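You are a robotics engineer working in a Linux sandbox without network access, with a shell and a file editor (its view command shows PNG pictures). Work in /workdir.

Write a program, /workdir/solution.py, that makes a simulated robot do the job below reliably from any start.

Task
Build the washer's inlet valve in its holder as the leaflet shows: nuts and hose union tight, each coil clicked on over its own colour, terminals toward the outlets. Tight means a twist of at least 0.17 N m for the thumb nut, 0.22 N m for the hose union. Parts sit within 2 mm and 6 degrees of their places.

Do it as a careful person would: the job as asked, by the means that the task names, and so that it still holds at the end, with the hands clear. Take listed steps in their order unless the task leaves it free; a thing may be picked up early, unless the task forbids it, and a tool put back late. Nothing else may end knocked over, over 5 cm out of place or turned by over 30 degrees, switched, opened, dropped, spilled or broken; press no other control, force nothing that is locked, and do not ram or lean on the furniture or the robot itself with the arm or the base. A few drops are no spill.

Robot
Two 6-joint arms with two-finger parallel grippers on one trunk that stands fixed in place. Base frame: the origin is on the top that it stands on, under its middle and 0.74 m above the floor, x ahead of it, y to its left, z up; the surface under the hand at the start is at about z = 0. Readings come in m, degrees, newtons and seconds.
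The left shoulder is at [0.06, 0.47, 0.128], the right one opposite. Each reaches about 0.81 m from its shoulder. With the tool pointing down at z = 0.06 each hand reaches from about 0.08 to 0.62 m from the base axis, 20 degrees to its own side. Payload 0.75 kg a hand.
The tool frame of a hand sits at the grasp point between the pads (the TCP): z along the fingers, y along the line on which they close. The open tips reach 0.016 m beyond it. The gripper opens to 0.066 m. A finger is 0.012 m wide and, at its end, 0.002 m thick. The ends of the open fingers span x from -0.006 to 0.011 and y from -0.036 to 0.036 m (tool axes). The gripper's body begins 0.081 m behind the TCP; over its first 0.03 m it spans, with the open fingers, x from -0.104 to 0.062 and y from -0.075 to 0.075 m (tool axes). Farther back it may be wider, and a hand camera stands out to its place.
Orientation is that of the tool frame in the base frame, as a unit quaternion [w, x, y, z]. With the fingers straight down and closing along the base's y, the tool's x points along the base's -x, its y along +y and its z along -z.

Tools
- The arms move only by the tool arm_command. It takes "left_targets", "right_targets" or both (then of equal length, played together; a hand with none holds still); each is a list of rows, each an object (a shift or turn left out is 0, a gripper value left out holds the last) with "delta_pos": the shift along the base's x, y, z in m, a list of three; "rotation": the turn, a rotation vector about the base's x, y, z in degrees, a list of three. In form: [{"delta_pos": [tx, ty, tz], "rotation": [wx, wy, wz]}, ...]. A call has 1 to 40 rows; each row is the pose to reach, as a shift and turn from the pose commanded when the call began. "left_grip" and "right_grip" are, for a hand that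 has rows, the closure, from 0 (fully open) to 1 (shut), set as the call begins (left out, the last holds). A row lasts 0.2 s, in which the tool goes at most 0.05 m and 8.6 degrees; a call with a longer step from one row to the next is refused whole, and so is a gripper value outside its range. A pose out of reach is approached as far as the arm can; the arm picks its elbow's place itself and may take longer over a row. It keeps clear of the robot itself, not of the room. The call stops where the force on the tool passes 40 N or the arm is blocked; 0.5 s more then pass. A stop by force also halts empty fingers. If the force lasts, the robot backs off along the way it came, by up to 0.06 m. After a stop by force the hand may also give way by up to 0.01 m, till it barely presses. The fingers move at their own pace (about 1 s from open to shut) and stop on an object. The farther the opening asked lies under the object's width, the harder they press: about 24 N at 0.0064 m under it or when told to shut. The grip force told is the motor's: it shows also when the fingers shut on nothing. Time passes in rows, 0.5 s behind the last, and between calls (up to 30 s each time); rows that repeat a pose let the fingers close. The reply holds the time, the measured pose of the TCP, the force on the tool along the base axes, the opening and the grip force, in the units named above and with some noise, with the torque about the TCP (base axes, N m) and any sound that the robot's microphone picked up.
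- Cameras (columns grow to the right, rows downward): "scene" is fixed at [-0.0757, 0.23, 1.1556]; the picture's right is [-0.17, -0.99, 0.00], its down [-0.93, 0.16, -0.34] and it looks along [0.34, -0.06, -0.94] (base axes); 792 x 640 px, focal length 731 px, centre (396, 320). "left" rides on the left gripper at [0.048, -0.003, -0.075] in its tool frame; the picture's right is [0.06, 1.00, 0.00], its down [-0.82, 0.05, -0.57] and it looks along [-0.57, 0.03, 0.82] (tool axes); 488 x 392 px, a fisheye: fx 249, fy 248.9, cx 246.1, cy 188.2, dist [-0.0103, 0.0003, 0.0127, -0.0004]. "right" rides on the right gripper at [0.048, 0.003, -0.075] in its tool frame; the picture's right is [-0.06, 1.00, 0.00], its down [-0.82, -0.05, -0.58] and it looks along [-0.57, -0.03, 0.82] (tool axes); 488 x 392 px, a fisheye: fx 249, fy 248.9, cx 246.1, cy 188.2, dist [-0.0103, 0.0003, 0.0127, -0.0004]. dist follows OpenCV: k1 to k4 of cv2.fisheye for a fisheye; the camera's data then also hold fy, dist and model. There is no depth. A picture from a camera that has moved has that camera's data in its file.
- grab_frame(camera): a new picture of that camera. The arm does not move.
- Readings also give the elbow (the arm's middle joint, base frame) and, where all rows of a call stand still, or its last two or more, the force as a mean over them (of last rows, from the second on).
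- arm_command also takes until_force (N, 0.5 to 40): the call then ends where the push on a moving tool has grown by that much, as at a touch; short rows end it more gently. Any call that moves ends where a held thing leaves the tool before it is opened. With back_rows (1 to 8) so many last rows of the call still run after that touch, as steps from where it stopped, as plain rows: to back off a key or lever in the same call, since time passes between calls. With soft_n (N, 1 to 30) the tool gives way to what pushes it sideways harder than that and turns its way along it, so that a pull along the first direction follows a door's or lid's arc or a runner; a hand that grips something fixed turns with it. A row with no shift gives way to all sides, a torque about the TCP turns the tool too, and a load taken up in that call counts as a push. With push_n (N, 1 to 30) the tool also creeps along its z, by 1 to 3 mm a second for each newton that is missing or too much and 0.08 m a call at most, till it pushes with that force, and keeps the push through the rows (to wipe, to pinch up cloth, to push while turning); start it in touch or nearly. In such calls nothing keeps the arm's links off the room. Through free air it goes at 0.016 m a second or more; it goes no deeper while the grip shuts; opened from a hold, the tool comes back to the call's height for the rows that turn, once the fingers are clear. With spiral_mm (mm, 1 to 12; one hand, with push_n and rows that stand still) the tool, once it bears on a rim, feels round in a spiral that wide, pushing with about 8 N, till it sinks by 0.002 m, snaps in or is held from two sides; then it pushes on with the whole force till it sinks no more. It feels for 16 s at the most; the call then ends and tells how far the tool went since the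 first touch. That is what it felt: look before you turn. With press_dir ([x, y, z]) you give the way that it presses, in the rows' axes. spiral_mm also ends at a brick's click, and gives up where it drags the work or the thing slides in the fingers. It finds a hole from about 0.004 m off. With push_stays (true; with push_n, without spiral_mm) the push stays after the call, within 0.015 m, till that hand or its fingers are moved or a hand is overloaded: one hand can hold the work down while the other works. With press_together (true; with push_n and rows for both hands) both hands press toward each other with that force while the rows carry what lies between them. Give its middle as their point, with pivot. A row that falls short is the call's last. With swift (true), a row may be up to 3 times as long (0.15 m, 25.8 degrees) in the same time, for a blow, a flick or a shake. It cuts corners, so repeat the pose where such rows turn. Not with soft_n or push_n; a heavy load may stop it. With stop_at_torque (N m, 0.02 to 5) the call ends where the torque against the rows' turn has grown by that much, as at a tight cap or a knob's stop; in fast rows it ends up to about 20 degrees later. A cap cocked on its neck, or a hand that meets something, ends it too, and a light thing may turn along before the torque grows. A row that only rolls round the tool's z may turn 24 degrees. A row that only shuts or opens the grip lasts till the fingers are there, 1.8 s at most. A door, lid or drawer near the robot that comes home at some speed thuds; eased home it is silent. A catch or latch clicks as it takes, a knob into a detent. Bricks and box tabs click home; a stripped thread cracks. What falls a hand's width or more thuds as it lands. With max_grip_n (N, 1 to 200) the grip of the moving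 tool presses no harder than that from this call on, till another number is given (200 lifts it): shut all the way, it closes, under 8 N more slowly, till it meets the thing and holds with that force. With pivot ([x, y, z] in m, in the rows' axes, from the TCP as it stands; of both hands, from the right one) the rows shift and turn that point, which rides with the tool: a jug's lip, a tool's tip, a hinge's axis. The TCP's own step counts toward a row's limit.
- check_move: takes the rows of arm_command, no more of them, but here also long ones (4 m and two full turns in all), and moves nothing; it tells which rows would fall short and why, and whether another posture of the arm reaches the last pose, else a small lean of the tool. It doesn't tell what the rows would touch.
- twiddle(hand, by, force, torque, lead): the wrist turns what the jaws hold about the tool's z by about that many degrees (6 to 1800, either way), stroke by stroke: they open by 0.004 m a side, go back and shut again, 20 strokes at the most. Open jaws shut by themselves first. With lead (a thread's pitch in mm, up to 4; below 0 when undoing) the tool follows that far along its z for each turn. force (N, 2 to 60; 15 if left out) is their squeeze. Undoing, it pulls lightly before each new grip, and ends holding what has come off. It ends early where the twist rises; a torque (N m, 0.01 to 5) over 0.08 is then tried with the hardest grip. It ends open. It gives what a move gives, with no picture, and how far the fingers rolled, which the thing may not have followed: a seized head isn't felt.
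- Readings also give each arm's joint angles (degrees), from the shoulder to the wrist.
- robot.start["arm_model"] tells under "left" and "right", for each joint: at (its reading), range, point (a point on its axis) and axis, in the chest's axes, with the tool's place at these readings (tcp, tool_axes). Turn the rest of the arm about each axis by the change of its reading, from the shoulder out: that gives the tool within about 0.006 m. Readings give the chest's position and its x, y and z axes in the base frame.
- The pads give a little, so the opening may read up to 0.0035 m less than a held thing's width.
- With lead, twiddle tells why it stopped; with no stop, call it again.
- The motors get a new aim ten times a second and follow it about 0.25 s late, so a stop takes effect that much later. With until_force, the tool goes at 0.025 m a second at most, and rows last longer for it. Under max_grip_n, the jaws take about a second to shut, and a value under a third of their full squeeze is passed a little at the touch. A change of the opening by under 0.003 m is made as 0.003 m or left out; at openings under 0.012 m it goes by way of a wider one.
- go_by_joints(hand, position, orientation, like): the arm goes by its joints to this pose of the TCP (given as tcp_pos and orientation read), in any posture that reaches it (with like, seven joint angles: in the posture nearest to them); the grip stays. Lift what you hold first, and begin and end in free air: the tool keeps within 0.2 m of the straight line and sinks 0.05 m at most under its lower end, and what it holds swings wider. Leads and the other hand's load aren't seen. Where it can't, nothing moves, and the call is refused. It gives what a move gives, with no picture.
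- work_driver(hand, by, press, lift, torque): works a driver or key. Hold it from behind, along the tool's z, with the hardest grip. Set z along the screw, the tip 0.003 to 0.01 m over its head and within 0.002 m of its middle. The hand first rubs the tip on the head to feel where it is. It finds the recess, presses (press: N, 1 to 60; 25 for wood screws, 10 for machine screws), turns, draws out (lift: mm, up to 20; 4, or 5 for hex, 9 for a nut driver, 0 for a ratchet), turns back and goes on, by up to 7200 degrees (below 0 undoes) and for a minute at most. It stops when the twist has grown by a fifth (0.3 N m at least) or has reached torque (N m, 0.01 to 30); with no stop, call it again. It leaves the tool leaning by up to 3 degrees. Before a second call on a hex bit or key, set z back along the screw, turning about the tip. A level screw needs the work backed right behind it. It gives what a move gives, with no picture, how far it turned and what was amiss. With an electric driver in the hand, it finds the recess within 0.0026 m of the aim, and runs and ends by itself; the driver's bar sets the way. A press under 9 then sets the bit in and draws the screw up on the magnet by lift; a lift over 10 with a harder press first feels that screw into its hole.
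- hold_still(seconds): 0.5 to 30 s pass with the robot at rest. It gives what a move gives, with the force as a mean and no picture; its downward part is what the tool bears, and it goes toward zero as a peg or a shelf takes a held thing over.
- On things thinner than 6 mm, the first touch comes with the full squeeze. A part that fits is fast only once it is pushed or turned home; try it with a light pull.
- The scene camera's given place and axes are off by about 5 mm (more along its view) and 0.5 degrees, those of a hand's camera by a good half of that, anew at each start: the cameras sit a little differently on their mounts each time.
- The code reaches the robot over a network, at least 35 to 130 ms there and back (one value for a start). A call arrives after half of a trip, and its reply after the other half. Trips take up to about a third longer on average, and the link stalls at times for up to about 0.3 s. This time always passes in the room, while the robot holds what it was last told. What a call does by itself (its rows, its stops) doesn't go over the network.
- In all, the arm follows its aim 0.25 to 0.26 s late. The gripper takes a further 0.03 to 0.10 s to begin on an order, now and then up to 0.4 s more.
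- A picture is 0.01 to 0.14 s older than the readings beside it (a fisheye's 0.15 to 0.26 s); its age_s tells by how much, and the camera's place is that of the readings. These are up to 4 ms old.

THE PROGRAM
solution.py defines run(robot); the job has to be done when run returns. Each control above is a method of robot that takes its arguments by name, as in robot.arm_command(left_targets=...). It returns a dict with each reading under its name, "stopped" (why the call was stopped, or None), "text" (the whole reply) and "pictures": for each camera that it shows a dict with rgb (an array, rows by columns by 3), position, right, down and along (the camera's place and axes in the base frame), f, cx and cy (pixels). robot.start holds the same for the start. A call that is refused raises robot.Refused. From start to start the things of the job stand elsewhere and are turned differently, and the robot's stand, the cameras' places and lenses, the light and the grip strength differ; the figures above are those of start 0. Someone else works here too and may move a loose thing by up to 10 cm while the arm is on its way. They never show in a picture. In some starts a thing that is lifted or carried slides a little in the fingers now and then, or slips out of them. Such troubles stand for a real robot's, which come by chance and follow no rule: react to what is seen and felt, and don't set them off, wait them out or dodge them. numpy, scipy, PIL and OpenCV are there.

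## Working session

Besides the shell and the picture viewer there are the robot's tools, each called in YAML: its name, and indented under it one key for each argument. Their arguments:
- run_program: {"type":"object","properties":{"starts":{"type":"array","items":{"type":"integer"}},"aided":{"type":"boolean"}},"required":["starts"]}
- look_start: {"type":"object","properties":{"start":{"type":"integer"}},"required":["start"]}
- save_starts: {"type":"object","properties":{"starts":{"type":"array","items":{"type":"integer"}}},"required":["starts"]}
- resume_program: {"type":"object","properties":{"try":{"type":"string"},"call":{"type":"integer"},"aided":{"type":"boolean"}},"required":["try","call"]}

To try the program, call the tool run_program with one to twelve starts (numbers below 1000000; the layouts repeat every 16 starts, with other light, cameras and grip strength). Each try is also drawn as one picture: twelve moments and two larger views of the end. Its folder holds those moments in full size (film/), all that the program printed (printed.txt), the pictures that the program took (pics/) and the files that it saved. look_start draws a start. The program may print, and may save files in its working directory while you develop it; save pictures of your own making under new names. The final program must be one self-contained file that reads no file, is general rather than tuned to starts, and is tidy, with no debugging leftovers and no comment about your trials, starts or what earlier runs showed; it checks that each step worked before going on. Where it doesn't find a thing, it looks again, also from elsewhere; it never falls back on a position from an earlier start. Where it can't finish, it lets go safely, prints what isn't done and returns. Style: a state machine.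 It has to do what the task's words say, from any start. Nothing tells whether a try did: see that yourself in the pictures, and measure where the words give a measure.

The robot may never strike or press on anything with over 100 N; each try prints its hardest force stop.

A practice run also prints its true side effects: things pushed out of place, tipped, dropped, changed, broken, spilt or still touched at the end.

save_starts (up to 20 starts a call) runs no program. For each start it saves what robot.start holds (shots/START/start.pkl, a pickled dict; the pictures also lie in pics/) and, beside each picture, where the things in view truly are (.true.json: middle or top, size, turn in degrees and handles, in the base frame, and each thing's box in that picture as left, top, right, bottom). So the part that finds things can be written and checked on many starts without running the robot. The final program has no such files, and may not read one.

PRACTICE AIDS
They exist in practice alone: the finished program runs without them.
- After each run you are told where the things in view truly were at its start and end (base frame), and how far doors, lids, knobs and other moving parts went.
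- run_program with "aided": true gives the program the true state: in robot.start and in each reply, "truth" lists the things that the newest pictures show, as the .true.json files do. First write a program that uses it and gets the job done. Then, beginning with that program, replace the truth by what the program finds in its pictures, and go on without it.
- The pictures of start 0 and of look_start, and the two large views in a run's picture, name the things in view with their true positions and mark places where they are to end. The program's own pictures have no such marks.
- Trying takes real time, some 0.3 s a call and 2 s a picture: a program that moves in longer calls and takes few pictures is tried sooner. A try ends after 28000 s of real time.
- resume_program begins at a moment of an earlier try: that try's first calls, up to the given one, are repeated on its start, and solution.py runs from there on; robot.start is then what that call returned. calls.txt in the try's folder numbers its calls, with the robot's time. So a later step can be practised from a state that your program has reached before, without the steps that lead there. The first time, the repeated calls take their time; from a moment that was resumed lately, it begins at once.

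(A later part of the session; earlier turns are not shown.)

```bash
cd /workdir; cat src/h_room.py src/i_steps.py src/j_find.py
```

```text
# ---------------------------------------------------------------- room for the hand

def hand_points(opening):
    """Points all over the gripper, in the tool's frame."""
    points = []
    for back in (0, 2, 4, 7, 10, 14, 19, 25, 32, 40, 50, 62, 78):
        xs = np.linspace(-0.6 - 0.36 * back, 30 if back > 55 else 7.9 + 0.18 * back, 3 + back // 10)
        ys = opening / 2 / MM + np.linspace(0, min(2 + 0.5 * back, 32), 2 + back // 12)
        points += [(x, side * y, 16.5 - back) for x in xs for y in ys for side in (-1, 1)]
    points += [(x, y, z) for x in np.linspace(-104, 62, 10) for y in np.linspace(-75, 75, 9) for z in (-81, -111)]
    points += [(x, y, -66) for x in (35, 50, 65) for y in (-18, 0, 18)]
    return np.array(points) * MM


class Room:
    """The things that were found, and where the table is bare besides."""

    CELL = 4 * MM
    LOW, HIGH = np.array([-0.15, -0.65]), np.array([0.85, 0.75])
    LEAN = 0.3          # whatever else stands on the table (the leaflet) is taken to lean back by this much

    def __init__(self):
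        self.things = []
        self.grid = np.stack(np.meshgrid(*map(np.arange, self.LOW, self.HIGH, [self.CELL] * 2), [0], indexing="ij"), -1)[:, :, 0]
        self.free = np.zeros(self.grid.shape[:2], np.float32)

    def map_table(self, views):
        bare, seen = np.zeros((2,) + self.free.shape)
        for view in views:
            pixels = view.pixels(self.grid)
            weight = sample(view.clear, pixels) * (((self.grid - view.pose.p) ** 2).sum(2) < 0.4 ** 2)
            bare, seen = bare + weight * sample(table_mask(view), pixels), seen + weight
        known = cv2.morphologyEx((bare > 0.3 * seen + 0.1).astype(np.uint8), cv2.MORPH_OPEN, np.ones((5, 5)))
        for thing in self.things:
            near = thing.distance(self.grid.reshape(-1, 3) + thing.pose.p[2] * EZ) < 16 * MM
            known |= near.reshape(known.shape)
        known = cv2.morphologyEx(known, cv2.MORPH_CLOSE, np.ones((5, 5)))
        self.free = self.CELL * (cv2.distanceTransform(known, cv2.DIST_L2, 5) - cv2.distanceTransform(1 - known, cv2.DIST_L2, 5))

    def from_unknown(self, points):
        cells = (points[None, :, 1::-1] - self.LOW[::-1]) / self.CELL
        return sample(self.free, cells)[0] + self.LEAN * points[:, 2]

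    def from_things(self, points, but=()):
        distance = np.full(len(points), 0.1)
        for thing in self.things:
            near = np.linalg.norm(points - thing.pose.p, axis=1) < thing.kind.radius + thing.kind.height + 0.04
            if thing not in but and near.any():
                distance[near] = np.minimum(distance[near], thing.distance(points[near]))
        return distance

    def of_kind(self, kind):
        return [thing for thing in self.things if thing.kind is kind]


class Grip:
    """How a kind of thing is taken: between which heights and across what width (mm), and in which ways.
    It is put in only with the hand at one of the pitches; a spare pitch will do to move it about on the table."""

    def __init__(self, span, width, pitches=(0,), spare=(), yaws=(0,), spots=((0, 0),), rolls=(0,), squeeze=66,
                 turns=False):
        self.span, self.width, self.turns = np.array(span) * MM, width * MM, turns
        self.shut = max(width - squeeze, 0) * MM
        self.detour = 2.5 if spare else 6           # the cost beyond which setting it down halfway is weighed
        self.ways, self.spare_ways = (
            [(abs(pitch) / 25 + (abs(roll) / 8) ** 2 + np.hypot(*np.subtract(spot, spots[0])) / 15,
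              self.tool_pose(np.array(spot) * MM, yaw * DEG, pitch * DEG, roll * DEG))
             for pitch in chosen for yaw in yaws for spot in spots for roll in rolls] for chosen in (pitches, spare))

    def tool_pose(self, spot, yaw, pitch, roll):
        """The tool's pose in the thing's frame."""
        axes = hand_axes(yaw, pitch) @ turn(roll * EX)
        middle = self.span.mean()
        depth = (middle - self.span[0] - 4.2 * MM * abs(np.sin(pitch)) - self.width / 2 * abs(np.sin(roll))) / np.cos(pitch)
        across = 0 if self.turns else 3.7 * MM - 0.09 * depth       # what is to be turned is held on the wrist's axis
        return Pose(np.r_[spot, middle] - axes @ (across, 0, 16.5 * MM - depth), axes)


class Pinch:
    """How a fallen thing is taken: at which of its points and across what width (mm), closing along which of its axes.
    Let go askew by up to leeway (degrees), it still drops onto its foot."""

    def __init__(self, point, width, leeway, axis=EY, squeeze=66):
        self.point, self.width, self.leeway, self.axis = np.array(point) * MM, width * MM, leeway * DEG, axis
        self.shut = max(width - squeeze, 0) * MM


PICK_GAP, PLACE_GAP = 5 * MM, 2.5 * MM      # between a finger and the thing, on the way down and up
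TIP_CORNERS = np.array([(x, 0, 16.5) for x in (-0.6, 7.9)]) * MM


def stance_cost(arm, room, tool, opening, but):
    """How awkward it is for the hand to stand there and rise from there; infinite where it cannot."""
    points = tool(hand_points(opening))
    bulk = np.linalg.norm(points - tool.p, axis=1) > 0.07       # far from the tips, the hand's place is less sure
    clearance = points[bulk, 2].min() - 4 * MM if points[:, 2].min() > 0 else 0
    for rise in (0, 12 * MM, 24 * MM):
        if clearance > 0.4 * MM:
            clearance = min(clearance, (room.from_things(points + rise * EZ, but) - 4 * MM * bulk).min())
    joints = arm.posture(tool) if clearance > 0.4 * MM else None
    if joints is None or arm.posture(tool.raised(0.04)) is None:
        return np.inf
    elbow, wrist = np.degrees(joints[[2, 5]])
    return (4 * np.exp(-clearance / (3 * MM)) + max(0.01 - room.from_unknown(points).min(), 0) / 0.01
            + (max(55 - elbow, 0, elbow - 140) / 15) ** 2 + (wrist / 150) ** 4)


class Route:
    """A way for one arm to bring a thing from where it is to a goal, which for a relay is on the table."""

    def __init__(self, cost, arm, grip, hold, start, goal, relay=False):
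        self.cost, self.arm, self.grip, self.hold = cost, arm, grip, hold
        self.start, self.goal, self.relay = start, goal, relay


def cheapest(found):
    return sorted((route for route in found if route.cost < np.inf), key=lambda route: route.cost)


def routes(arm, room, thing, goal, grip, start=None, spare=False):
    """The arm's ways of doing that, best first."""
    found, start = [], start or thing.pose
    if max(arm.radius(start.p), arm.radius(goal.p)) < 0.72:
        for cost, hold in sorted(grip.ways + grip.spare_ways * spare, key=lambda way: way[0]):
            if any(route.cost < cost + 0.6 for route in found):
                break
            hold = hold.raised(max(0.5 * MM - min(start.p[2], goal.p[2]) - hold(TIP_CORNERS)[:, 2].min(), 0))
            ends = [sorted(((stance_cost(arm, room, pose @ hold, grip.width + 2 * gap, [thing]), k, pose)
                            for k, pose in enumerate(thing.kind.alike(end))), key=lambda entry: entry[:2])[:3]
                    for end, gap in ((start, PICK_GAP), (goal, PLACE_GAP))]
            found += [Route(cost + a + b, arm, grip, hold, first, last) for a, _, first in ends[0] for b, _, last in ends[1]]
    return cheapest(found)


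def free_spots(arms, room, thing, count):
    """Places on the bare table that these arms reach well, the best first."""
    spots = room.grid[::3, ::3].reshape(-1, 3)
    space = np.minimum(room.from_unknown(spots), room.from_things(spots + 5 * MM * EZ, [thing])) - thing.kind.radius
    reach = np.max([abs(np.linalg.norm(spots[:, :2] - arm.shoulder[:2], axis=1) - 0.35) for arm in arms], 0)
    merit = np.minimum(space, 0.045 * (3 - len(arms))) - reach + np.minimum(np.linalg.norm(spots, axis=1), 0.17) - (space < 0.015)
    for _ in range(count):
        spot = spots[merit.argmax()]
        merit[np.linalg.norm(spots - spot, axis=1) < 0.04] = -np.inf
        yield spot


def relays(giver, taker, room, thing, goal, grip):
    """The giver's ways of setting a thing down on the table where the taker can fetch it to the goal, best first."""
    found = []
    for spot in free_spots((giver, taker), room, thing, 4):
        spot = upright(*spot, goal.yaw)
        first = routes(giver, room, thing, spot, grip, spare=True)
        second = first and routes(taker, room, thing, goal, grip, spot)
        found += [Route(route.cost + second[0].cost, giver, grip, route.hold, route.start, route.goal, True)
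                  for route in first if second]
        if any(route.cost < 3 for route in found):
            break
    return cheapest(found)


# ---------------------------------------------------------------- standing a fallen thing up

STEEP, LEVEL = np.radians([-46, -40, -34, -26, 34, 42, 48, 54]), np.radians([-20, 0, 20])     # pitches of the hand


def pinchings(arm, room, thing, start, pitches):
    """The arm's ways of taking a fallen thing, as routes that go nowhere, best first."""
    found, floor = [], Thing(thing.kind, start).bottom
    for pinch, pose, side in product(PINCHES[thing.kind], thing.kind.alike(start)[:12], (-1, 1)):
        across = side * pose.R @ pinch.axis
        for pitch in pitches if abs(across[2]) < 0.1 else ():
            axes = hand_axes(np.arctan2(-across[0], across[1]), pitch)
            tool = Pose(pose(pinch.point) - axes @ np.array([3.3, 0, 12]) * MM, axes)
            tool = tool.raised(max(floor + 0.9 * MM - tool(TIP_CORNERS)[:, 2].min(), 0))
            cost = stance_cost(arm, room, tool, pinch.width + 2 * PICK_GAP, [thing]) + max(pitch, 0)
            found.append(Route(cost, arm, pinch, pose.inverse @ tool, pose, pose))
    return cheapest(found)


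def tippings(arm, room, thing, start, pitches, tilt):
    """The arm's ways of setting a fallen thing down on a free spot at about that tilt, best first."""
    kind, options, found = thing.kind, {}, []
    for taking, pitch in product(pinchings(arm, room, thing, start, pitches), pitches):
        lying = Thing(kind, kind.grounded(kind.centred(hand_axes(0, pitch) @ taking.hold.R.T)))
        askew = abs(lying.pose.tilt - tilt) / (2 * DEG if pitches is LEVEL else 20 * DEG if tilt else taking.grip.leeway)
        if askew < 1:
            cost = taking.cost + 3 * askew ** 2 + (lying.middle[2] - 15 * MM) / (8 * MM) * (kind is COIL)
            options.setdefault((pitch, round(lying.pose.tilt / DEG), round(lying.top / MM)), (cost, taking, lying.pose))
    spots = list(free_spots([arm], room, thing, 5)) if options else []
    for cost, taking, lying in sorted(options.values(), key=lambda option: option[0]):
        if not any(route.cost < cost + 0.6 for route in found):
            for spot, heading in product(spots, np.arange(8) * 45 * DEG):
                goal = upright(*spot, arm.azimuth(spot) + heading) @ lying
                more = stance_cost(arm, room, goal @ taking.hold, taking.grip.width + 2 * PICK_GAP, [thing])
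                found.append(Route(cost + more, arm, taking.grip, taking.hold, taking.start, goal, True))
    return cheapest(found)


def turnings(arms, room, thing):
    """The ways of giving a fallen thing a quarter turn toward standing, or of moving it to where that is easier."""
    def best(start, pitches, tilt):
        return cheapest(route for arm in arms for route in tippings(arm, room, thing, start, pitches, tilt))

    tilt = 90 * DEG if thing.pose.tilt > 150 * DEG else 0
    found = best(thing.pose, STEEP, tilt)
    if not any(route.cost < 6 for route in found):
        for move in best(thing.pose, LEVEL, thing.pose.tilt)[:12]:
            move.cost += min([route.cost for route in best(move.goal, STEEP, tilt)] + [np.inf]) + 1
            found.append(move)
            if move.cost < 6:
                break
    return cheapest(found)


# ---------------------------------------------------------------- the leaflet's steps

LEANS = (0, -15, -25, 15, 25, 35)
GRIPS = {
    BODY: Grip((4, 16.5), 32, (0, 10, 20), yaws=(90,), spots=((0, 30), (0, 33))),
    DIAPHRAGM: Grip((10, 16), 12, LEANS, squeeze=7.5),
    PLUNGER: Grip((17, 30), 7, LEANS),
    TUBE: Grip((25, 42), 17.3, LEANS),
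    PLATE: Grip((-2.5, 6.5), 32, (0, 15, 25, 35), spots=((0, 0), (-12, 0)), rolls=(0, -8, 8)),
    NUT: Grip((3, 14), 22, spare=LEANS[1:], turns=True),
    STRAINER: Grip((18, 28), 12, LEANS),
    SEAL: Grip((0.5, 5.5), 24, spare=LEANS[1:], squeeze=2.7),
    UNION: Grip((4, 19), 35, spare=LEANS[1:], turns=True),
    COIL: Grip((18, 26), 30, spare=LEANS[1:], yaws=(90, -90)),
}
PINCHES = {
    DIAPHRAGM: [Pinch((0, 0, 1.5), 23, 45, squeeze=5)],
    PLUNGER: [Pinch((0, 0, 21), 7, 3)],
    TUBE: [Pinch((0, 0, 6.5), 30, 25)],
    NUT: [Pinch((0, 0, 8.6), 22, 25)],
    STRAINER: [Pinch((0, 0, 14), 24, 35)],
    UNION: [Pinch((0, 0, 10), 35, 35)],
    COIL: [Pinch((0, 0, 13), 30, 30, EX), Pinch((0, -4, 10.5), 38, 30)],
}
THREADS = {NUT: (1 * MM, 0.17), UNION: (1.8 * MM, 0.22)}      # pitch, and twist when tight
STRADDLE = {BODY: (27, 24), DIAPHRAGM: (6, 16), PLUNGER: (0, 30), TUBE: (6, 42), PLATE: (22, 4), STRAINER: (6, 28),
            SEAL: (15, 5), COIL: (21, 26)}      # opening and height (mm) at which the fingertips can press a thing down


class Step:
    """One thing to put in. Its seat is in the body's frame; it meets its guide at entry above the seat, and comes to
    rest on its thread at rest above it."""

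    def __init__(self, name, kind, seat, entry, rest=0.0):
        self.name, self.kind, self.seat = name, kind, Pose(np.array(seat) * MM)
        self.entry, self.rest = entry * MM, rest * MM


SIDES = {-80: "left", -40: "left", 0: "middle", 40: "right", 80: "right"}
BODY_IN_HOLDER = Pose((0, -15 * MM, 12 * MM))
STEPS = ([Step("valve body", BODY, (0, 0, 0), 13)]
         + [Step(SIDES[x] + " diaphragm", DIAPHRAGM, (x, 0, 15), 9) for x in BORES]
         + [Step(SIDES[x] + " plunger", PLUNGER, (x, 0, 21), 10) for x in BORES]
         + [Step(SIDES[x] + " guide tube", TUBE, (x, 0, 19.5), 31.5) for x in BORES]
         + [Step("clamp plate", PLATE, (0, 0, 28), 33.5)]
         + [Step(SIDES[x] + " thumb nut", NUT, (x, 0, 32), 16, 5.7) for x in STUDS]
         + [Step("strainer", STRAINER, (0, INLET, 32), 13), Step("seal", SEAL, (0, INLET, 47.3), 12.5),
            Step("hose union", UNION, (0, INLET, 37.7), 8.5, 5.6)]
         + [Step(SIDES[x] + " coil", COIL, (x, 0, 32), 29.5) for x in (0, -40, 40)])


# ---------------------------------------------------------------- telling the things apart

def hue(colour):
    return np.angle(np.log(colour) @ np.exp(2j * np.pi * np.arange(3) / 3))


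def coil_colour(coil):
    return "red" if hue(coil.colour) < 27 * DEG else "yellow" if hue(coil.colour) < 58 * DEG else "green"


def ring_colours(body, views):
    """The colours of the three outlets' rings, in the order of the bores."""
    hues = [hue(colour_of(body, views, np.array([(x + across, -22, 15.2) for across in (-1.5, 0, 1.5)]) * MM, [body]))
            for x in BORES]
    return [("red", "yellow", "green")[rank] for rank in np.argsort(np.argsort(hues))]


def coloured_like(kind, colour):
    """Whether a colour, in shares of the table's, is one that this kind of thing can have."""
    red, green = np.log(colour[:2] / colour[2])
    grey = 0.1 < red < 0.75 and abs(green - 0.4 * red) < 0.15
    return {DIAPHRAGM: colour.max() < 0.45, STRAINER: red < -0.1 and colour[2] > 0.5,
            TUBE: grey and colour[0] > 1.2, UNION: grey and 0.6 < colour[0] < 1.9, PLATE: grey,
            NUT: red > 0.75 and green > 0.5 * red, SEAL: red > 0.8 and green < 0.65 * red,
            COIL: max(red, green) > 0.25}.get(kind, True)


def find(kind, candidates, views, count, taken):
    """Up to so many things of a kind that the views bear out, the surest first, apart from those taken."""
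    def apart(thing, others):
        return all(other.distance(thing.pose([(0, 0, 0.75 * kind.height)]))[0] > 2 * MM for other in others)

    found = []
    for score, pose in candidates:
        if apart(Thing(kind, pose), taken):
            thing = seen_in(views, Thing(kind, pose), taken)
            if thing.support > 0.42 and coloured_like(kind, thing.colour):
                found.append((score + thing.support, thing))
    for score, thing in sorted(found, key=lambda entry: -entry[0])[:count + 2]: say('   cand', thing, score - thing.support, thing.colour)  # DEV
    kept = []
    for _, thing in sorted(found, key=lambda entry: -entry[0]):
        if apart(thing, kept):
            kept.append(thing)
    return kept[:count]


def seen_in(views, thing, things):
    """A thing, with its colour, as the best of these views show it among the other things."""
    views, blockers = best_views(thing.kind, thing.pose, views), thing.neighbours(things)
    seen = fit(thing.kind, thing.pose, views, blockers=blockers)
    seen.colour = colour_of(seen, views, blockers=blockers)
    return seen
```

```bash
cd /workdir; head -c 29000 src/k_job.py
```

```text
# ---------------------------------------------------------------- the job

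# Poses round each shoulder: radius, azimuth, height, heading from the azimuth, pitch.
SURVEY = {
    "left": [(.45, -60, .14, 0, -20), (.5, -60, .14, -120, -20), (.4, -60, .14, -40, -20), (.4, -60, .1, 80, -20),
             (.5, -75, .14, 80, -20), (.45, -70, .08, 40, 0), (.3, -75, .14, -120, -20), (.3, -80, .09, 0, 25),
             (.25, -90, .14, 40, -20), (.2, -105, .14, 40, -20), (.25, -60, .09, -60, 0), (.35, -45, .1, 40, 25),
             (.3, -45, .14, -40, -20), (.25, -30, .14, -80, -20), (.25, -15, .14, -120, -20),
             (.25, -15, .14, -80, -20), (.25, -15, .14, 120, -20), (.25, -30, .14, 120, -20)],
    "right": [(.45, 45, .14, 40, -20), (.5, 45, .1, 40, -20), (.5, 30, .1, 40, -20), (.4, 30, .09, 40, 25),
              (.45, 30, .1, 0, -20), (.45, 45, .1, 0, -20), (.5, 45, .1, -40, -20), (.5, 45, .14, -120, -20),
              (.55, 60, .09, 0, 25), (.5, 75, .14, -80, -20), (.45, 75, .14, -120, -20), (.3, 75, .14, -120, -20),
              (.2, 75, .14, -80, -20), (.25, 75, .14, 0, -20), (.32, 80, .14, 0, -20), (.35, 55, .09, 60, 0),
              (.3, 35, .12, -40, 0)]}
PARK = {"left": (.24, -35, .2, 0, 0), "right": (.24, 20, .2, 0, 0)}
TABLE = np.array([(-0.03, -0.45), (0.66, 0.54)])
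STOCK = ((HOLDER, 1, 0), (BODY, 1, 0), (PLATE, 1, 14), (RACK, 1, 0), (SEAL, 1, 22), (COIL, 3, 0), (UNION, 1, 0),
         (NUT, 2, 0), (TUBE, 3, 0), (DIAPHRAGM, 3, 0), (STRAINER, 1, 0), (PLUNGER, 3, 5))   # count, height (mm)
RACK_HOLES = [Pose((side * x * MM, 0, 5 * MM)) for x in (-15.3, 24.7, 64.7) for side in (-1, 1)]
FINGERTIPS = Pose(16.5 * MM * EZ)               # on the wrist's axis
PADS = Pose(np.array([3.7, 0, 16.5]) * MM)      # between the middles of the tips
IN_HAND = np.array([1.5 * MM, 0.2 * MM, 2 * MM, 0.3 * DEG, 3 * DEG, 0.3 * DEG])     # along the tool's axes
IN_POCKET = np.array([1 * MM, 1 * MM, 0.1 * MM, 0.03 * DEG, 0.03 * DEG, 0.5 * DEG])
IN_SEAT = np.array([1 * MM, 1 * MM, 3 * MM, 4 * DEG, 4 * DEG, 3 * DEG])
FEELERS = MM * np.array([0 * EX, 0 * EX, EX, -EX, EY, -EY, 2 * EX, -2 * EX])      # how to aim off, try by try


def round_shoulder(arm, radius, azimuth, z, heading, pitch):
    place = arm.shoulder[:2] + radius * np.array([np.cos(azimuth * DEG), np.sin(azimuth * DEG)])
    return Pose(np.r_[place, z], hand_axes((azimuth + heading) * DEG, pitch * DEG))


class Job:
    """A state machine: each state is a method that returns the next one, or raises Trouble."""

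    PATIENCE = 12       # troubles that one step may meet

    def __init__(self, robot):
        self.robot = robot
        self.arms = [Arm(robot, side) for side in ("left", "right")]
        self.arm = self.arms[0]             # the one that works; the other is parked
        self.room, self.built, self.todo = Room(), [], list(STEPS)
        self.calibration_views, self.surveys = [], 0
        self.troubles = self.misses = 0     # in this step: all troubles, and the times it did not go in
        self.thing = self.held = None       # the thing being put in, and its pose in the tool's frame

    def run(self):
        state = self.begin
        while state:
            checkpoint(self, state)  # DEV
            try:
                state = state()
            except (Trouble, self.robot.Refused) as trouble:
                print("%s: %s" % (self.todo[0].name if self.todo else "end", trouble))
                self.troubles += 1
                state = self.after_trouble(state)

    def after_trouble(self, state):
        if state == self.finish:
            return None
        if state == self.give_up:
            return self.finish
        if self.troubles > self.PATIENCE:
            return self.give_up
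        if state in (self.screw, self.screw_again):
            return self.screw_again
        return state if state in (self.tamp, self.survey) else self.recover

    # ------------------------------------------------------------ moving about

    def use(self, arm):
        if arm is not self.arm:
            self.park()
            arm.read(self.arm.reply)
            self.arm = arm

    def nearer_arm(self, point):
        return min(self.arms, key=lambda arm: arm.radius(point))

    def park(self):
        self.travel(round_shoulder(self.arm, *PARK[self.arm.side]))

    @property
    def skyline(self):
        """The height of the tallest thing."""
        return max([0.05] + [thing.top for thing in self.built])

    @property
    def hang(self):
        """How far the hand or its load reaches under the TCP."""
        return max(20 * MM, self.arm.pose.p[2] - self.load.bottom) if self.held else 20 * MM

    @property
    def load(self):
        return Thing(self.thing.kind, self.arm.pose @ self.held)

    def travel(self, goal, opening=None):
        """Goes to a pose over the top of everything."""
        arm, height = self.arm, self.skyline + 28 * MM + self.hang
        arm.move(*arm.way_up(arm.pose, height), *arm.way_up(goal, height)[::-1], goal, opening=opening)

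    def rise(self, top):
        """Draws the hand and its load slowly up till they are clear of that height."""
        self.arm.move(*self.arm.way_up(self.arm.pose, top + 6 * MM + self.hang), pace=0.008)

    def look_from(self, places):
        """Views from those of these poses round the shoulder that the arm can take."""
        arm, views = self.arm, []
        for radius, azimuth, z, heading, pitch in places:
            pose = round_shoulder(arm, radius, azimuth, max(z, self.skyline + 0.05) if self.built else z, heading, pitch)
            if arm.posture(pose) is not None:
                (arm.move if views else self.travel)(pose, opening=arm.WIDEST)
                views.append(arm.view())
        return views

    def look_round(self, point, spread):
        """Views of a place from four sides."""
        self.use(self.nearer_arm(point))
        arm = self.arm
        radius, azimuth = np.clip(arm.radius(point), 0.2 + spread, 0.5 - spread), arm.azimuth(point)
        return self.look_from([(radius + spread * out, (azimuth + spread * side / radius) / DEG, 0.12, heading, -20)
                               for out, side, heading in ((0, 1, -100), (-1, 0, -30), (1, 0, 30), (0, -1, 100))])

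    # ------------------------------------------------------------ finding the things

    def begin(self):
        self.arm = self.arms[1]
        self.use(self.arms[0])
        return self.survey

    def survey(self):
        """Looks all over the table, from other places each time; the first views also calibrate the arms."""
        change = np.array([-0.01, 4, 0, 12, 0]) * (0, 1, -1)[self.surveys % 3]
        self.surveys += 1
        views = []
        for arm in sorted(self.arms, key=lambda arm: arm is not self.arm):
            self.use(arm)
            views += self.look_from(SURVEY[arm.side] + change)
        if not self.room.things:
            self.calibration_views += views
            if min(calibrate(self.arms, self.calibration_views)) < 150:
                raise Trouble("the hands' views of the table do not agree")
        self.calibration_views = []
        complete = self.take_stock(views, TABLE)
        self.room.map_table(views)
        return self.choose if complete or self.surveys > 1 else self.survey

    def search(self):
        """Looks for a thing round the place where it was last."""
        if self.thing:
            self.room.things.remove(self.thing)
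            place, self.thing = self.thing.middle, None
            if self.take_stock(self.look_round(place, 0.06), place[:2] + [[-0.17], [0.17]], place):
                return self.choose
        self.troubles += 3
        return self.survey

    def take_stock(self, views, window, middle=None):
        """Forgets the loose things that the views no longer show, adds the missing ones; tells whether all are known."""
        room, maps = self.room, EdgeMaps(views, *window)
        for thing in list(room.things):
            if thing not in self.built and thing.kind not in (HOLDER, STAND) and (
                    middle is None or np.linalg.norm(thing.pose.p - middle) < 0.08):
                room.things.remove(thing)
                seen = seen_in(views, thing, room.things)
                if seen.support > 0.38 and coloured_like(seen.kind, seen.colour):
                    room.things.append(seen)
                else: say("forgot", seen)  # DEV
        for kind, count, usual in STOCK:
            missing = count - len(room.of_kind(kind))
            if missing:
                stances = [] if kind is PLUNGER else [Pose(usual * MM * EZ)]
                if self.surveys > 1 or middle is not None:
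                    stances += [stance.raised(z * MM) for stance in kind.stances for z in (0, 12)][usual == 0:]
                candidates = [one for stance in stances for one in maps.candidates(kind, stance, missing + (2 if kind.period else 8))]
                if kind is PLUNGER:
                    candidates += [(0.3, rack.pose @ hole) for rack in room.of_kind(RACK) for hole in RACK_HOLES]
                found = find(kind, candidates, views, missing, room.things)
                room.things += found + [Thing(STAND, plate.pose.raised(-usual * MM)) for plate in found
                                        if kind is PLATE and not room.of_kind(STAND) and plate.bottom > 13 * MM]
                if found: say("found", *found)  # DEV
        return all(len(room.of_kind(kind)) == count for kind, count, _ in STOCK)

    # ------------------------------------------------------------ fetching

    def choose(self):
        """Picks the thing for the next step, the arm and the way to hold it."""
        if not self.todo:
            return self.finish
        self.step = step = self.todo[0]
        loose = [thing for thing in self.room.of_kind(step.kind) if thing not in self.built
                 and (step.kind is not COIL or coil_colour(thing) == self.rings[BORES.index(round(step.seat.p[0] / MM))])]
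        if not loose or not self.room.of_kind(HOLDER):
            raise Trouble("not found")
        relayed = self.thing
        for thing in sorted(loose, key=lambda thing: (thing is not relayed, np.linalg.norm(thing.pose.p - self.seat().p))):
            found = turnings(self.arms, self.room, thing) if thing.fallen else self.bringings(thing, thing is relayed)
            if found:
                break
        else:
            raise Trouble("no hand can bring it from where it is")
        self.thing, self.route = thing, min(found, key=lambda route: route.cost + route.relay)
        self.grip = self.route.grip
        self.turned = self.seat().inverse @ self.route.goal
        say("==", step.name, self.route.arm.side, self.route.cost, "relay" * self.route.relay, "r", self.route.arm.radius(self.route.start.p), self.route.arm.radius(self.route.goal.p), "lean", np.arccos(-(self.route.start @ self.route.hold).R[2, 2]) / DEG, np.arccos(-(self.route.goal @ self.route.hold).R[2, 2]) / DEG, "tilt", self.route.start.tilt / DEG, self.route.goal.tilt / DEG)  # DEV
        return self.take

    def bringings(self, thing, relayed):
        """The ways of bringing a standing thing to its seat, with one hand or by way of the table."""
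        goal, grip = self.seat(), GRIPS[thing.kind]
        found = [route for arm in self.arms for route in routes(arm, self.room, thing, goal, grip)]
        if any(route.cost < grip.detour or relayed for route in found):
            return found
        return found + relays(self.nearer_arm(thing.pose.p), self.nearer_arm(goal.p), self.room, thing, goal, grip)

    def seat(self):
        if self.step.kind is BODY:
            return self.room.of_kind(HOLDER)[0].pose @ BODY_IN_HOLDER
        return self.built[0].pose @ self.step.seat

    def holding(self):
        arm, grip = self.arm, self.grip
        return arm.squeeze > 2.5 and (grip.shut - 1 * MM if grip.shut else grip.width - 5 * MM) < arm.opening < grip.width + 2 * MM

    @property
    def load_kind(self):
        """The load's shape in the fingers; the soft things, which are not squeezed all the way, give."""
        share = min((self.arm.opening + 1 * MM) / self.grip.width, 1) if self.grip.shut else 1
        return self.thing.kind.squashed(share)

    def take(self):
        route, thing, grip = self.route, self.thing, self.grip
        self.use(route.arm)
        arm, kind, blockers = self.arm, thing.kind, thing.neighbours(self.room.things)
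        tool = route.start @ route.hold
        self.travel(tool.raised(thing.top + 8 * MM - tool(TIP_CORNERS)[:, 2].min()), grip.width + 2 * PICK_GAP)
        view = arm.view()
        seen, flipped = (best_fit(kind, [pose.moved(1.5 * shift) for shift in FEELERS[1:6]], [view], blockers=blockers)
                         for pose in (route.start, kind.flipped(route.start)))
        say("look", seen, route.start.way_to(seen.pose), flipped.support)  # DEV
        if kind in (NUT, COIL) and flipped.support > max(seen.support + 0.07, 0.4) and self.troubles <= self.PATIENCE:
            thing.pose, self.troubles = flipped.pose, self.troubles + 1
            return self.choose
        if seen.support < 0.33:
            raise Trouble("it is no longer where it was")
        thing.pose = seen.pose
        tool = seen.pose @ route.hold
        arm.move(tool, pace=0.012)
        arm.settle(tool, side=0.8 * MM, height=0.8 * MM, yaw=(1 if kind.period else 2 if thing.fallen else 5) * DEG)
        arm.grip(grip.shut)
        view = arm.view()
        if not self.holding():
            raise Trouble("the fingers did not get it")
        along = np.cross(tool.R[:, 1], EZ) * MM
        gripped = best_fit(self.load_kind, [seen.pose.moved(x * along) for x in (0, -1.5, 1.5)], [view], blockers=blockers)
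        self.held = view.tool.inverse @ (gripped if gripped.support > 0.3 else seen).pose
        self.held_look = self.load_in(view, self.held, (0,), blockers).pose
        say("gripped", arm.tries, arm.opening, arm.squeeze, gripped.support, route.hold.inverse.way_to(self.held), self.held.way_to(self.held_look))  # DEV
        arm.move(arm.pose.raised(0.02), pace=0.008)
        return self.carry

    def load_in(self, view, held, slides, blockers=()):
        """The load in the tool's frame, as this view alone shows it."""
        seen = best_fit(self.load_kind, [(view.tool @ held).raised(-slide * MM) for slide in slides], [view], IN_HAND,
                        blockers=blockers, axes=view.tool.R)
        return Thing(seen.kind, view.tool.inverse @ seen.pose, seen.support)

    def look_at_load(self):
        """Makes sure that the load is still there, and follows it where it has slid; gives the view."""
        view = self.arm.view()
        if not self.holding():
            raise Trouble("it slipped out of the fingers")
        seen = self.load_in(view, self.held_look, (0, 3, 6))
        slid = self.held_look.way_to(seen.pose)
        say("in hand", seen.support, self.arm.opening, slid)  # DEV
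        if seen.support > 0.35 and np.abs(slid[[0, 2, 4]] / (1.5 * MM, 2.5 * MM, 3 * DEG)).max() > 1:
            self.held, self.held_look = self.held.moved(slid[:3], slid[3:]), seen.pose
            say("SLID")  # DEV
        return view

    def carry(self):
        arm, route = self.arm, self.route
        self.look_at_load()  # DEV
        if route.relay:
            self.travel((route.goal @ route.hold).raised(10 * MM))
            self.look_at_load()
            return self.set_down
        self.travel((self.seat() @ self.turned).raised(self.step.entry + 10 * MM) @ self.held.inverse)
        view = self.look_at_load()
        if self.built:
            body, load = self.built[0], Thing(self.thing.kind, view.tool @ self.held)
            seen = fit(BODY, body.pose, [view], IN_POCKET, (2, 1.5, 1.5), [load] + self.built[1:])
            say("body", seen.support, body.pose.way_to(seen.pose))  # DEV
            if seen.support > 0.25:
                body.pose = seen.pose
        return self.put_in

    # ------------------------------------------------------------ putting in

    def height_over(self, seat):
        return (self.arm.pose @ self.held).p[2] - seat.p[2]

    def lower(self, seat):
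        """Feeds the load down toward a seat till it is there or bears on something; tells how far above it it is."""
        arm = self.arm
        while self.height_over(seat) > -0.5 * MM:
            before = self.height_over(seat)
            arm.move(seat.raised(max(before - 7 * MM, -2 * MM)) @ self.held.inverse, pace=0.004, free=False)
            if before - self.height_over(seat) < 2 * MM:
                arm.dip(3 * MM)
                if before - self.height_over(seat) < 2 * MM:
                    break
        say("down", seat.way_to(arm.pose @ self.held), arm.force)  # DEV
        return self.height_over(seat)

    def enter(self, aim, level):
        """Lines the load up just over the height at which it meets a guide, and dips it in."""
        arm = self.arm
        arm.move(aim.raised(level + 3 * MM) @ self.held.inverse, pace=0.005, free=level == self.step.entry)
        arm.settle(aim.raised(level), self.held, 0.45 * MM, 1.7 * MM, (0.4 if self.thing.kind.period else 5) * DEG, 3 * MM)
        say("hover", arm.tries, aim.way_to(arm.pose @ self.held))  # DEV
        arm.dip(self.height_over(aim) - level + 3 * MM)
        say("dip", aim.way_to(arm.pose @ self.held), arm.force)  # DEV

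    def release(self):
        arm = self.arm
        top = max(self.skyline, self.load.top) if self.held else self.skyline
        arm.relax(max(self.grip.width + 2 * (PICK_GAP if self.route.relay else PLACE_GAP), arm.opening))
        self.held = None
        self.rise(top)

    def set_down(self):
        """Leaves the load on the table: for the other hand, or to drop into a better stance."""
        thing, goal = self.thing, self.route.goal
        self.lower(thing.kind.grounded(goal @ self.route.hold @ self.held))
        self.release()
        if thing.fallen:
            thing.pose, self.troubles = goal, self.troubles + 1
            return self.search if self.troubles <= self.PATIENCE else self.give_up
        seen = fit(thing.kind, goal, [self.arm.view()], reaches=(8, 6, 4, 3, 2, 1.5))
        say("relayed", seen, goal.way_to(seen.pose))  # DEV
        thing.pose = seen.pose
        if seen.support < 0.33:
            raise Trouble("it is not where it was set down")
        return self.choose

    def put_in(self):
        """Enters the load; where it bears on a rim, lifts it a little and tries again beside."""
        arm, step = self.arm, self.step
        seat, level = self.seat() @ self.turned, step.entry
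        arm.clicked = False
        for _ in range(4):
            aim = seat.moved(hand_axes(heading_and_lean(arm.pose.R)[0]) @ FEELERS[self.misses % len(FEELERS)])
            self.enter(aim, level)
            left = self.lower(aim.raised(step.rest))
            if left < 3 * MM:
                return self.screw if step.kind in THREADS else self.press if step.kind is COIL else self.let_go
            level = step.entry if step.rest + left > step.entry - 2 * MM else step.rest + left
            self.misses += 1
        raise Trouble("it does not go in")

    def regrip(self, angle, height, spot=FINGERTIPS):
        """Opens, rolls back to an angle and takes hold again, with that spot of the tool that far above the seat."""
        arm = self.arm
        if arm.opening < self.grip.width + PLACE_GAP:
            arm.relax(self.grip.width + 2 * PLACE_GAP)
        arm.send(arm.rolled(angle, 22 * DEG))
        tips = Pose(self.seat().p + height * EZ, hand_axes(heading_and_lean(arm.pose.R)[0]))
        if np.hypot(*((arm.pose @ spot).p - tips.p)[:2]) > 6 * MM:
            raise Trouble("the hand is pushed off")
        arm.settle(tips, spot, 0.9 * MM, 1.2 * MM, 8 * DEG)
        arm.grip(0)
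        say("regrip", arm.tries, ((arm.pose @ spot).p - self.seat().p) * 1000, arm.opening)  # DEV
        if not self.holding():
            raise Trouble("the fingers did not get it")

    def screw(self):
        """Turns a nut or the union down stroke by stroke, till it meets its seat and comes tight."""
        arm, grip, rise = self.arm, self.grip, self.step.rest
        pitch, tight = THREADS[self.thing.kind]
        self.thing.pose, self.held = self.seat() @ self.turned, None
        arm.relax(grip.width + 2 * PLACE_GAP)
        first, last = arm.roll_range()
        for _ in range(int(2 * np.pi * (rise / pitch + 4) / (last - first))):
            self.regrip(first, grip.span[0] + rise)
            before = arm.joints[5]
            arm.bear_down(1.5 * MM)
            met = arm.twist(last, 12 * DEG, 0.6 * tight)
            rise = max(rise - pitch * abs(arm.joints[5] - before) / (2 * np.pi), 0)
            say("stroke", met, (arm.joints[5] - before) / DEG, ((arm.pose @ FINGERTIPS).p - self.seat().p) * 1000, arm.opening, arm.torque)  # DEV
            if met and self.tighten(first, min(rise, 1 * MM), tight):
                return self.let_go
        raise Trouble("it does not come tight")

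    def tighten(self, first, rise, tight):
        """Short strokes, each from a fresh grip, till two have met more than the twist asked for; tells whether they did."""
        arm, met = self.arm, 0
        for start in first + np.arange(7) * 7 * DEG:
            self.regrip(start, self.grip.span[0] + rise, PADS)
            met += arm.twist(start + 30 * DEG, 5 * DEG, 1.3 * tight)
            say("tighten", met, (arm.chain.screw * arm.joints[5] - start) / DEG, ((arm.pose @ PADS).p - self.seat().p) * 1000, arm.opening, arm.torque, arm.reply["stopped"])  # DEV
            if met == 2:
                return True
        return False

    def screw_again(self):
        """Brings the open hand up, and down again round the thing in its seat."""
        if self.arm.pose.p[2] < self.skyline + 30 * MM:
            self.release()
        self.use(self.route.arm)
        tool = self.thing.pose.raised(self.step.rest) @ self.route.hold
        above = tool.raised(self.thing.kind.height)
        self.travel(above, self.grip.width + 2 * PLACE_GAP)
        self.arm.settle(above, height=2 * MM, yaw=5 * DEG)
        self.arm.move(tool, pace=0.005)
        return self.screw

    def press(self):
        """Pushes a coil till it clicks."""
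        arm = self.arm
        if not arm.clicked:
            arm.push(arm.pose, 33)
        say("press", arm.clicked, self.seat().way_to(arm.pose @ self.held))  # DEV
        if arm.clicked:
            return self.let_go
        self.let_go()
        return self.tamp

    def tamp(self):
        """Presses on a thing from above with the fingertips."""
        self.use(self.route.arm)
        arm, thing = self.arm, self.thing
        opening, height = np.array(STRADDLE[thing.kind]) * MM
        tool = Pose(thing.pose.p + height * EZ, (thing.pose @ self.route.hold).R) @ PADS.inverse
        self.travel(tool.raised(self.step.entry + 4 * MM), opening)
        arm.settle(tool.raised(self.step.entry + 2 * MM), height=2 * MM)
        if thing.kind is COIL:
            arm.move(tool.raised(6 * MM), pace=0.005)
            arm.settle(tool.raised(6 * MM), height=2 * MM)
        arm.clicked = False
        arm.push(tool, 33 if thing.kind is COIL else 8)
        say("tamped", arm.clicked, tool.way_to(arm.pose))  # DEV
        self.rise(self.skyline)
        if thing.kind is COIL and not arm.clicked:
            raise Trouble("it does not click")
        return self.check

    def let_go(self):
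        self.thing.pose = self.seat() @ self.turned
        self.release()
        return self.check

    def check(self):
        """Looks whether the thing sits in its seat; from more sides where one view leaves a doubt."""
        thing, seat, kind = self.thing, self.thing.pose, self.thing.kind
        self.arm.grip(0.05)
        views, blockers = [self.arm.view()], thing.neighbours(self.room.things)
        for more in (kind is BODY, True):
            if more:
                views += self.look_round(seat.p, 0.04)
            seen = best_fit(kind, [seat.raised(z * MM) for z in (0, 4, 8, 12)], views, IN_SEAT, blockers=blockers)
            off = seat.way_to(seen.pose)
            say("placed", seen.support, off)  # DEV
            if seen.support > 0.3 and np.abs(off[:5] / np.r_[2 * MM, 2 * MM, 2.5 * MM, 6 * DEG, 6 * DEG]).max() < 1:
                break
        else:
            if seen.support < 0.25:
                raise Trouble("it is not in its seat")
            print("%s: it does not sit right" % self.step.name)
            self.troubles += 1
            if self.troubles > self.PATIENCE:
                return self.give_up
            return self.screw_again if kind in THREADS else self.tamp if self.troubles % 3 else self.choose
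        if kind is BODY:
            thing.pose = fit(BODY, seat, views, blockers=blockers).pose
            self.rings = ring_colours(thing, views)
            say("rings", self.rings)  # DEV
        self.built.append(thing)
        self.todo.pop(0)
        self.thing, self.troubles, self.misses = None, 0, 0
        return self.choose

    # ------------------------------------------------------------ when things go wrong, and the end

    def recover(self):
        """Comes up from where the hand is; goes on with its load, or looks for the thing again."""
        arm = self.arm
        if self.held and self.holding():
            self.rise((arm.pose @ self.held).p[2] + self.step.entry)
            return self.carry
        if self.held:
            self.thing.pose = upright(*self.load.middle[:2])
        if self.thing:
            self.release()
        return self.search

    def give_up(self):
        """Takes a load back to where it came from."""
        if self.held and self.holding():
            self.rise(self.skyline)
            self.travel(self.route.start.raised(20 * MM) @ self.held.inverse)
            self.lower(self.route.start)
        if self.thing:
            self.release()
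        return self.finish

    def finish(self):
        print("Not done: " + ", ".join(step.name for step in self.todo) if self.todo else "The valve is built.")
        self.park()
        return None
```

```bash
cd /workdir; cat exp/drop.py; cat exp/x.py; cat exp/rec.py; cat mk.sh; cat runs/031_start17/printed.txt | cut -c1-200 | head -70
```

```text
# dev: drop things on purpose and let the job stand them up again
def true_of(job,p):
    T=[t for t in job.arm.reply.get('truth',[]) if np.hypot(*(np.array(t['centre'][:2])-p[:2]))<.025 and max(t['size'])<.05]
    return [(t['name'],t['centre'],t['yaw'],t.get('tilt')) for t in T]
_choose=Job.choose; _carry=Job.carry; _search=Job.search
def choose(s):
    if not s.built:
        s.built=[Thing(BODY,s.room.of_kind(HOLDER)[0].pose@BODY_IN_HOLDER)]; s.rings=['red','yellow','green']
        s.todo=[STEPS[k] for k in TESTS[int(abs(s.built[0].pose.p[0])*1e6)%1 if len(TESTS)==1 else WHICH(s)]]; s.dropped=0; s.drops=0
    while s.todo:
        F=[t for t in s.room.of_kind(s.todo[0].kind) if t.fallen]
        for t in F: say('FALLEN',t,t.pose.tilt/DEG,true_of(s,t.middle))
        if F and s.troubles<=s.PATIENCE: s.thing=F[0]; s.dropped=2; break
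        if s.dropped==2 or s.drops>=2 or s.troubles>s.PATIENCE or (s.drops and s.todo[0].kind not in PINCHES and not getattr(s,'again',0)):
            tell('TEST',s.todo[0].name,'fell' if s.dropped==2 else 'never fell','FAILED' if F else 'ok',s.troubles)
            for t in F: t.kind=RACK if 0 else t.kind; s.built.append(t)
            s.todo.pop(0); s.dropped=s.drops=s.troubles=0; s.thing=None
        else: break
    return _choose(s)
choose.__name__='choose'; Job.choose=choose
def carry(s):
    if s.thing.fallen: return _carry(s)
    a=s.arm; spot=next(free_spots([a],s.room,s.thing,1)); s.drops+=1
    lean=heading_and_lean(s.route.hold.R)[1]
    for pitch in (PITCH,70,60):
        tool=Pose(spot+HEIGHT*EZ,hand_axes(a.azimuth(spot),pitch*DEG))
        if a.posture(tool) is not None and a.posture(tool.raised(.04)) is not None: break
    s.travel(tool); a.grip(s.grip.width+12*MM); a.wait(1.0); say('DROPPED',pitch,a.pose.p*1000)
    return s.recover
carry.__name__='carry'; Job.carry=carry
def give_up(s):
    s.release(); s.troubles=99; return s.choose
Job.give_up=give_up
PITCH,HEIGHT=80,.085
Job.PATIENCE=6
TESTS=[(1,4,7,11,16),(13,15,17,12,5)]
WHICH=lambda s:int(REC.start['left_tcp_pos'][0]*1e4)%2


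# ---- development recorder
import pickle as _pk, traceback as _tb, time as _time, io as _io, glob as _glob, sys as _sys
RESUME = None   # (run folder, checkpoint number)
STOP = None     # stop when this many steps are built
class Rec:
    def __init__(s, robot):
        s._r = robot; s.start = robot.start; s.Refused = robot.Refused; s.log = []; s.n = 0; s.t = 0
    def __getattr__(s, name):
        f = getattr(s._r, name)
        def g(**k):
            r = f(**k); s.n += 1; s.t = r.get('time_s', s.t)
            s.log.append({'n': s.n, 'call': name, 'args': k, 'reply': r}); return r
        return g
    def note(s, **k): s.log.append({'n': s.n, 'call': 'note', **k})
    def save(s): _pk.dump({'start': s.start, 'log': s.log}, open('log.pkl', 'wb'))
def _fmt(x):
    if isinstance(x, Thing): return '%s %s y%.1f s%.2f' % (x.kind.name, np.round(x.pose.p * 1000, 1), x.pose.yaw / DEG, x.support)
    if isinstance(x, np.ndarray) and x.shape == (6,): return '[%.1f %.1f %.1f | %.1f %.1f %.1f]' % (*(x[:3] * 1000), *np.degrees(x[3:]))
    if isinstance(x, (float, np.floating)): return '%.4g' % x if abs(x) < .1 else '%.2f' % x
    return str(x)
_print = print
def say(*a):
    with open('say.txt', 'a') as f: _print('%d/%.0f' % (REC.n, REC.t), *map(_fmt, a), file=f)
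def tell(*a): say('!!', *a); _print('%d' % REC.n, *[str(x)[:300] for x in a], flush=True)
def extra(arm): return [line[:90] for line in arm.reply["text"].split("\n") if not line.startswith(("left", "right", "chest", "time"))]
class _P(_pk.Pickler):
    def persistent_id(s, o):
        if o is REC: return ('rec',)
        if isinstance(o, type) and globals().get(o.__name__) is o and o.__module__ == Pose.__module__: return ('g', o.__name__)
        if isinstance(o, Kind): return ('g', next(k for k, v in globals().items() if v is o))
        if isinstance(o, Step) and o in STEPS: return ('step', STEPS.index(o))
        if isinstance(o, Grip): return ('grip', next(k for k, v in globals().items() if isinstance(v, Kind) and GRIPS.get(v) is o))
        if isinstance(o, View):
            if not hasattr(o, 'file'):
                o.file = 'view%d_%d.pkl' % (REC.n, id(o)); d = {k: v for k, v in o.__dict__.items() if k not in ('image', 'clear', 'arm')}
                _P(open(o.file, 'wb')).dump((o.arm.side, d))
            return ('view', o.file)
    def reducer_override(s, o):
        if not isinstance(o, type) and type(o).__module__ == Pose.__module__ and hasattr(o, '__dict__') and not callable(type(o).__dict__.get('__get__')) and type(o).__name__ in globals():
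            return object.__new__, (type(o),), o.__dict__
        return NotImplemented
class _U(_pk.Unpickler):
    views = {}
    def persistent_load(s, p):
        if p[0] == 'rec': return REC
        if p[0] == 'g': return globals()[p[1]]
        if p[0] == 'step': return STEPS[p[1]]
        if p[0] == 'grip': return GRIPS[globals()[p[1]]]
        if p[1] not in _U.views:
            side, d = _U(open(_glob.glob('/workdir/runs/*/' + p[1])[0], 'rb')).load(); v = object.__new__(View); v.__dict__.update(d); v.side = side; _U.views[p[1]] = v
        return _U.views[p[1]]
def restore(folder, n):
    job, name = _U(open(_glob.glob('/workdir/runs/%s*/ck%d_*.pkl' % (folder, n))[-1], 'rb')).load()
    for v in _U.views.values(): v.arm = job.arms[v.side == 'right']
    return job, name
class Stop(BaseException): pass
def checkpoint(job, state):
    if not _glob.glob('ck%d_*.pkl' % REC.n): _P(open('ck%d_%s.pkl' % (REC.n, state.__name__), 'wb')).dump((job, state.__name__))
    if STOP is not None and len(job.built) >= STOP and state.__name__ == 'choose': raise Stop
def run(robot):
    rec = Rec(robot); globals()['REC'] = rec; globals()['print'] = tell
    np.set_printoptions(precision=2, suppress=True, linewidth=200)
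    try:
        if RESUME and robot.start['time_s'] > 1:
            job, name = restore(*RESUME); rec.n = RESUME[1]; job.__dict__.pop('survey', 0); job.begin = getattr(job, name); globals().get('patch', id)(job); job.run()
        else: main(rec)
    except Stop: pass
    except Exception: _print(_tb.format_exc()[-1500:])
    rec.save()
#!/bin/bash
cd /workdir
if [ "$1" = final ]; then cat src/*.py | grep -v "# DEV" > solution.py; else (cat src/*.py | sed 's/^def run(robot)/def main(robot)/'; cat exp/rec.py "$@") > solution.py; fi
python3 -m py_compile solution.py
python3 -c "import runpy; runpy.run_path(\"solution.py\")"
124 left diaphragm: a pose is beyond the joints' range
238 left diaphragm: the fingers did not get it
263 left diaphragm: the fingers did not get it
287 left diaphragm: the fingers did not get it
290 TEST left diaphragm fell FAILED 99
315 left plunger: a pose is beyond the joints' range
316 left plunger: the left arm was stopped: out of reach
317 left plunger: the left arm was stopped: out of reach
317 left plunger: a pose is beyond the joints' range
320 TEST left plunger never fell ok 99
320 left guide tube: a pose is beyond the joints' range
323 left guide tube: a pose is beyond the joints' range
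323 left guide tube: a pose is beyond the joints' range
323 left guide tube: a pose is beyond the joints' range
326 TEST left guide tube never fell ok 99
326 left thumb nut: a pose is beyond the joints' range
329 left thumb nut: a pose is beyond the joints' range
329 left thumb nut: a pose is beyond the joints' range
329 left thumb nut: a pose is beyond the joints' range
332 TEST left thumb nut never fell ok 99
332 middle coil: a pose is beyond the joints' range
335 middle coil: a pose is beyond the joints' range
335 middle coil: a pose is beyond the joints' range
335 middle coil: a pose is beyond the joints' range
338 TEST middle coil never fell ok 99
338 The valve is built.
338 end: a pose is beyond the joints' range
```

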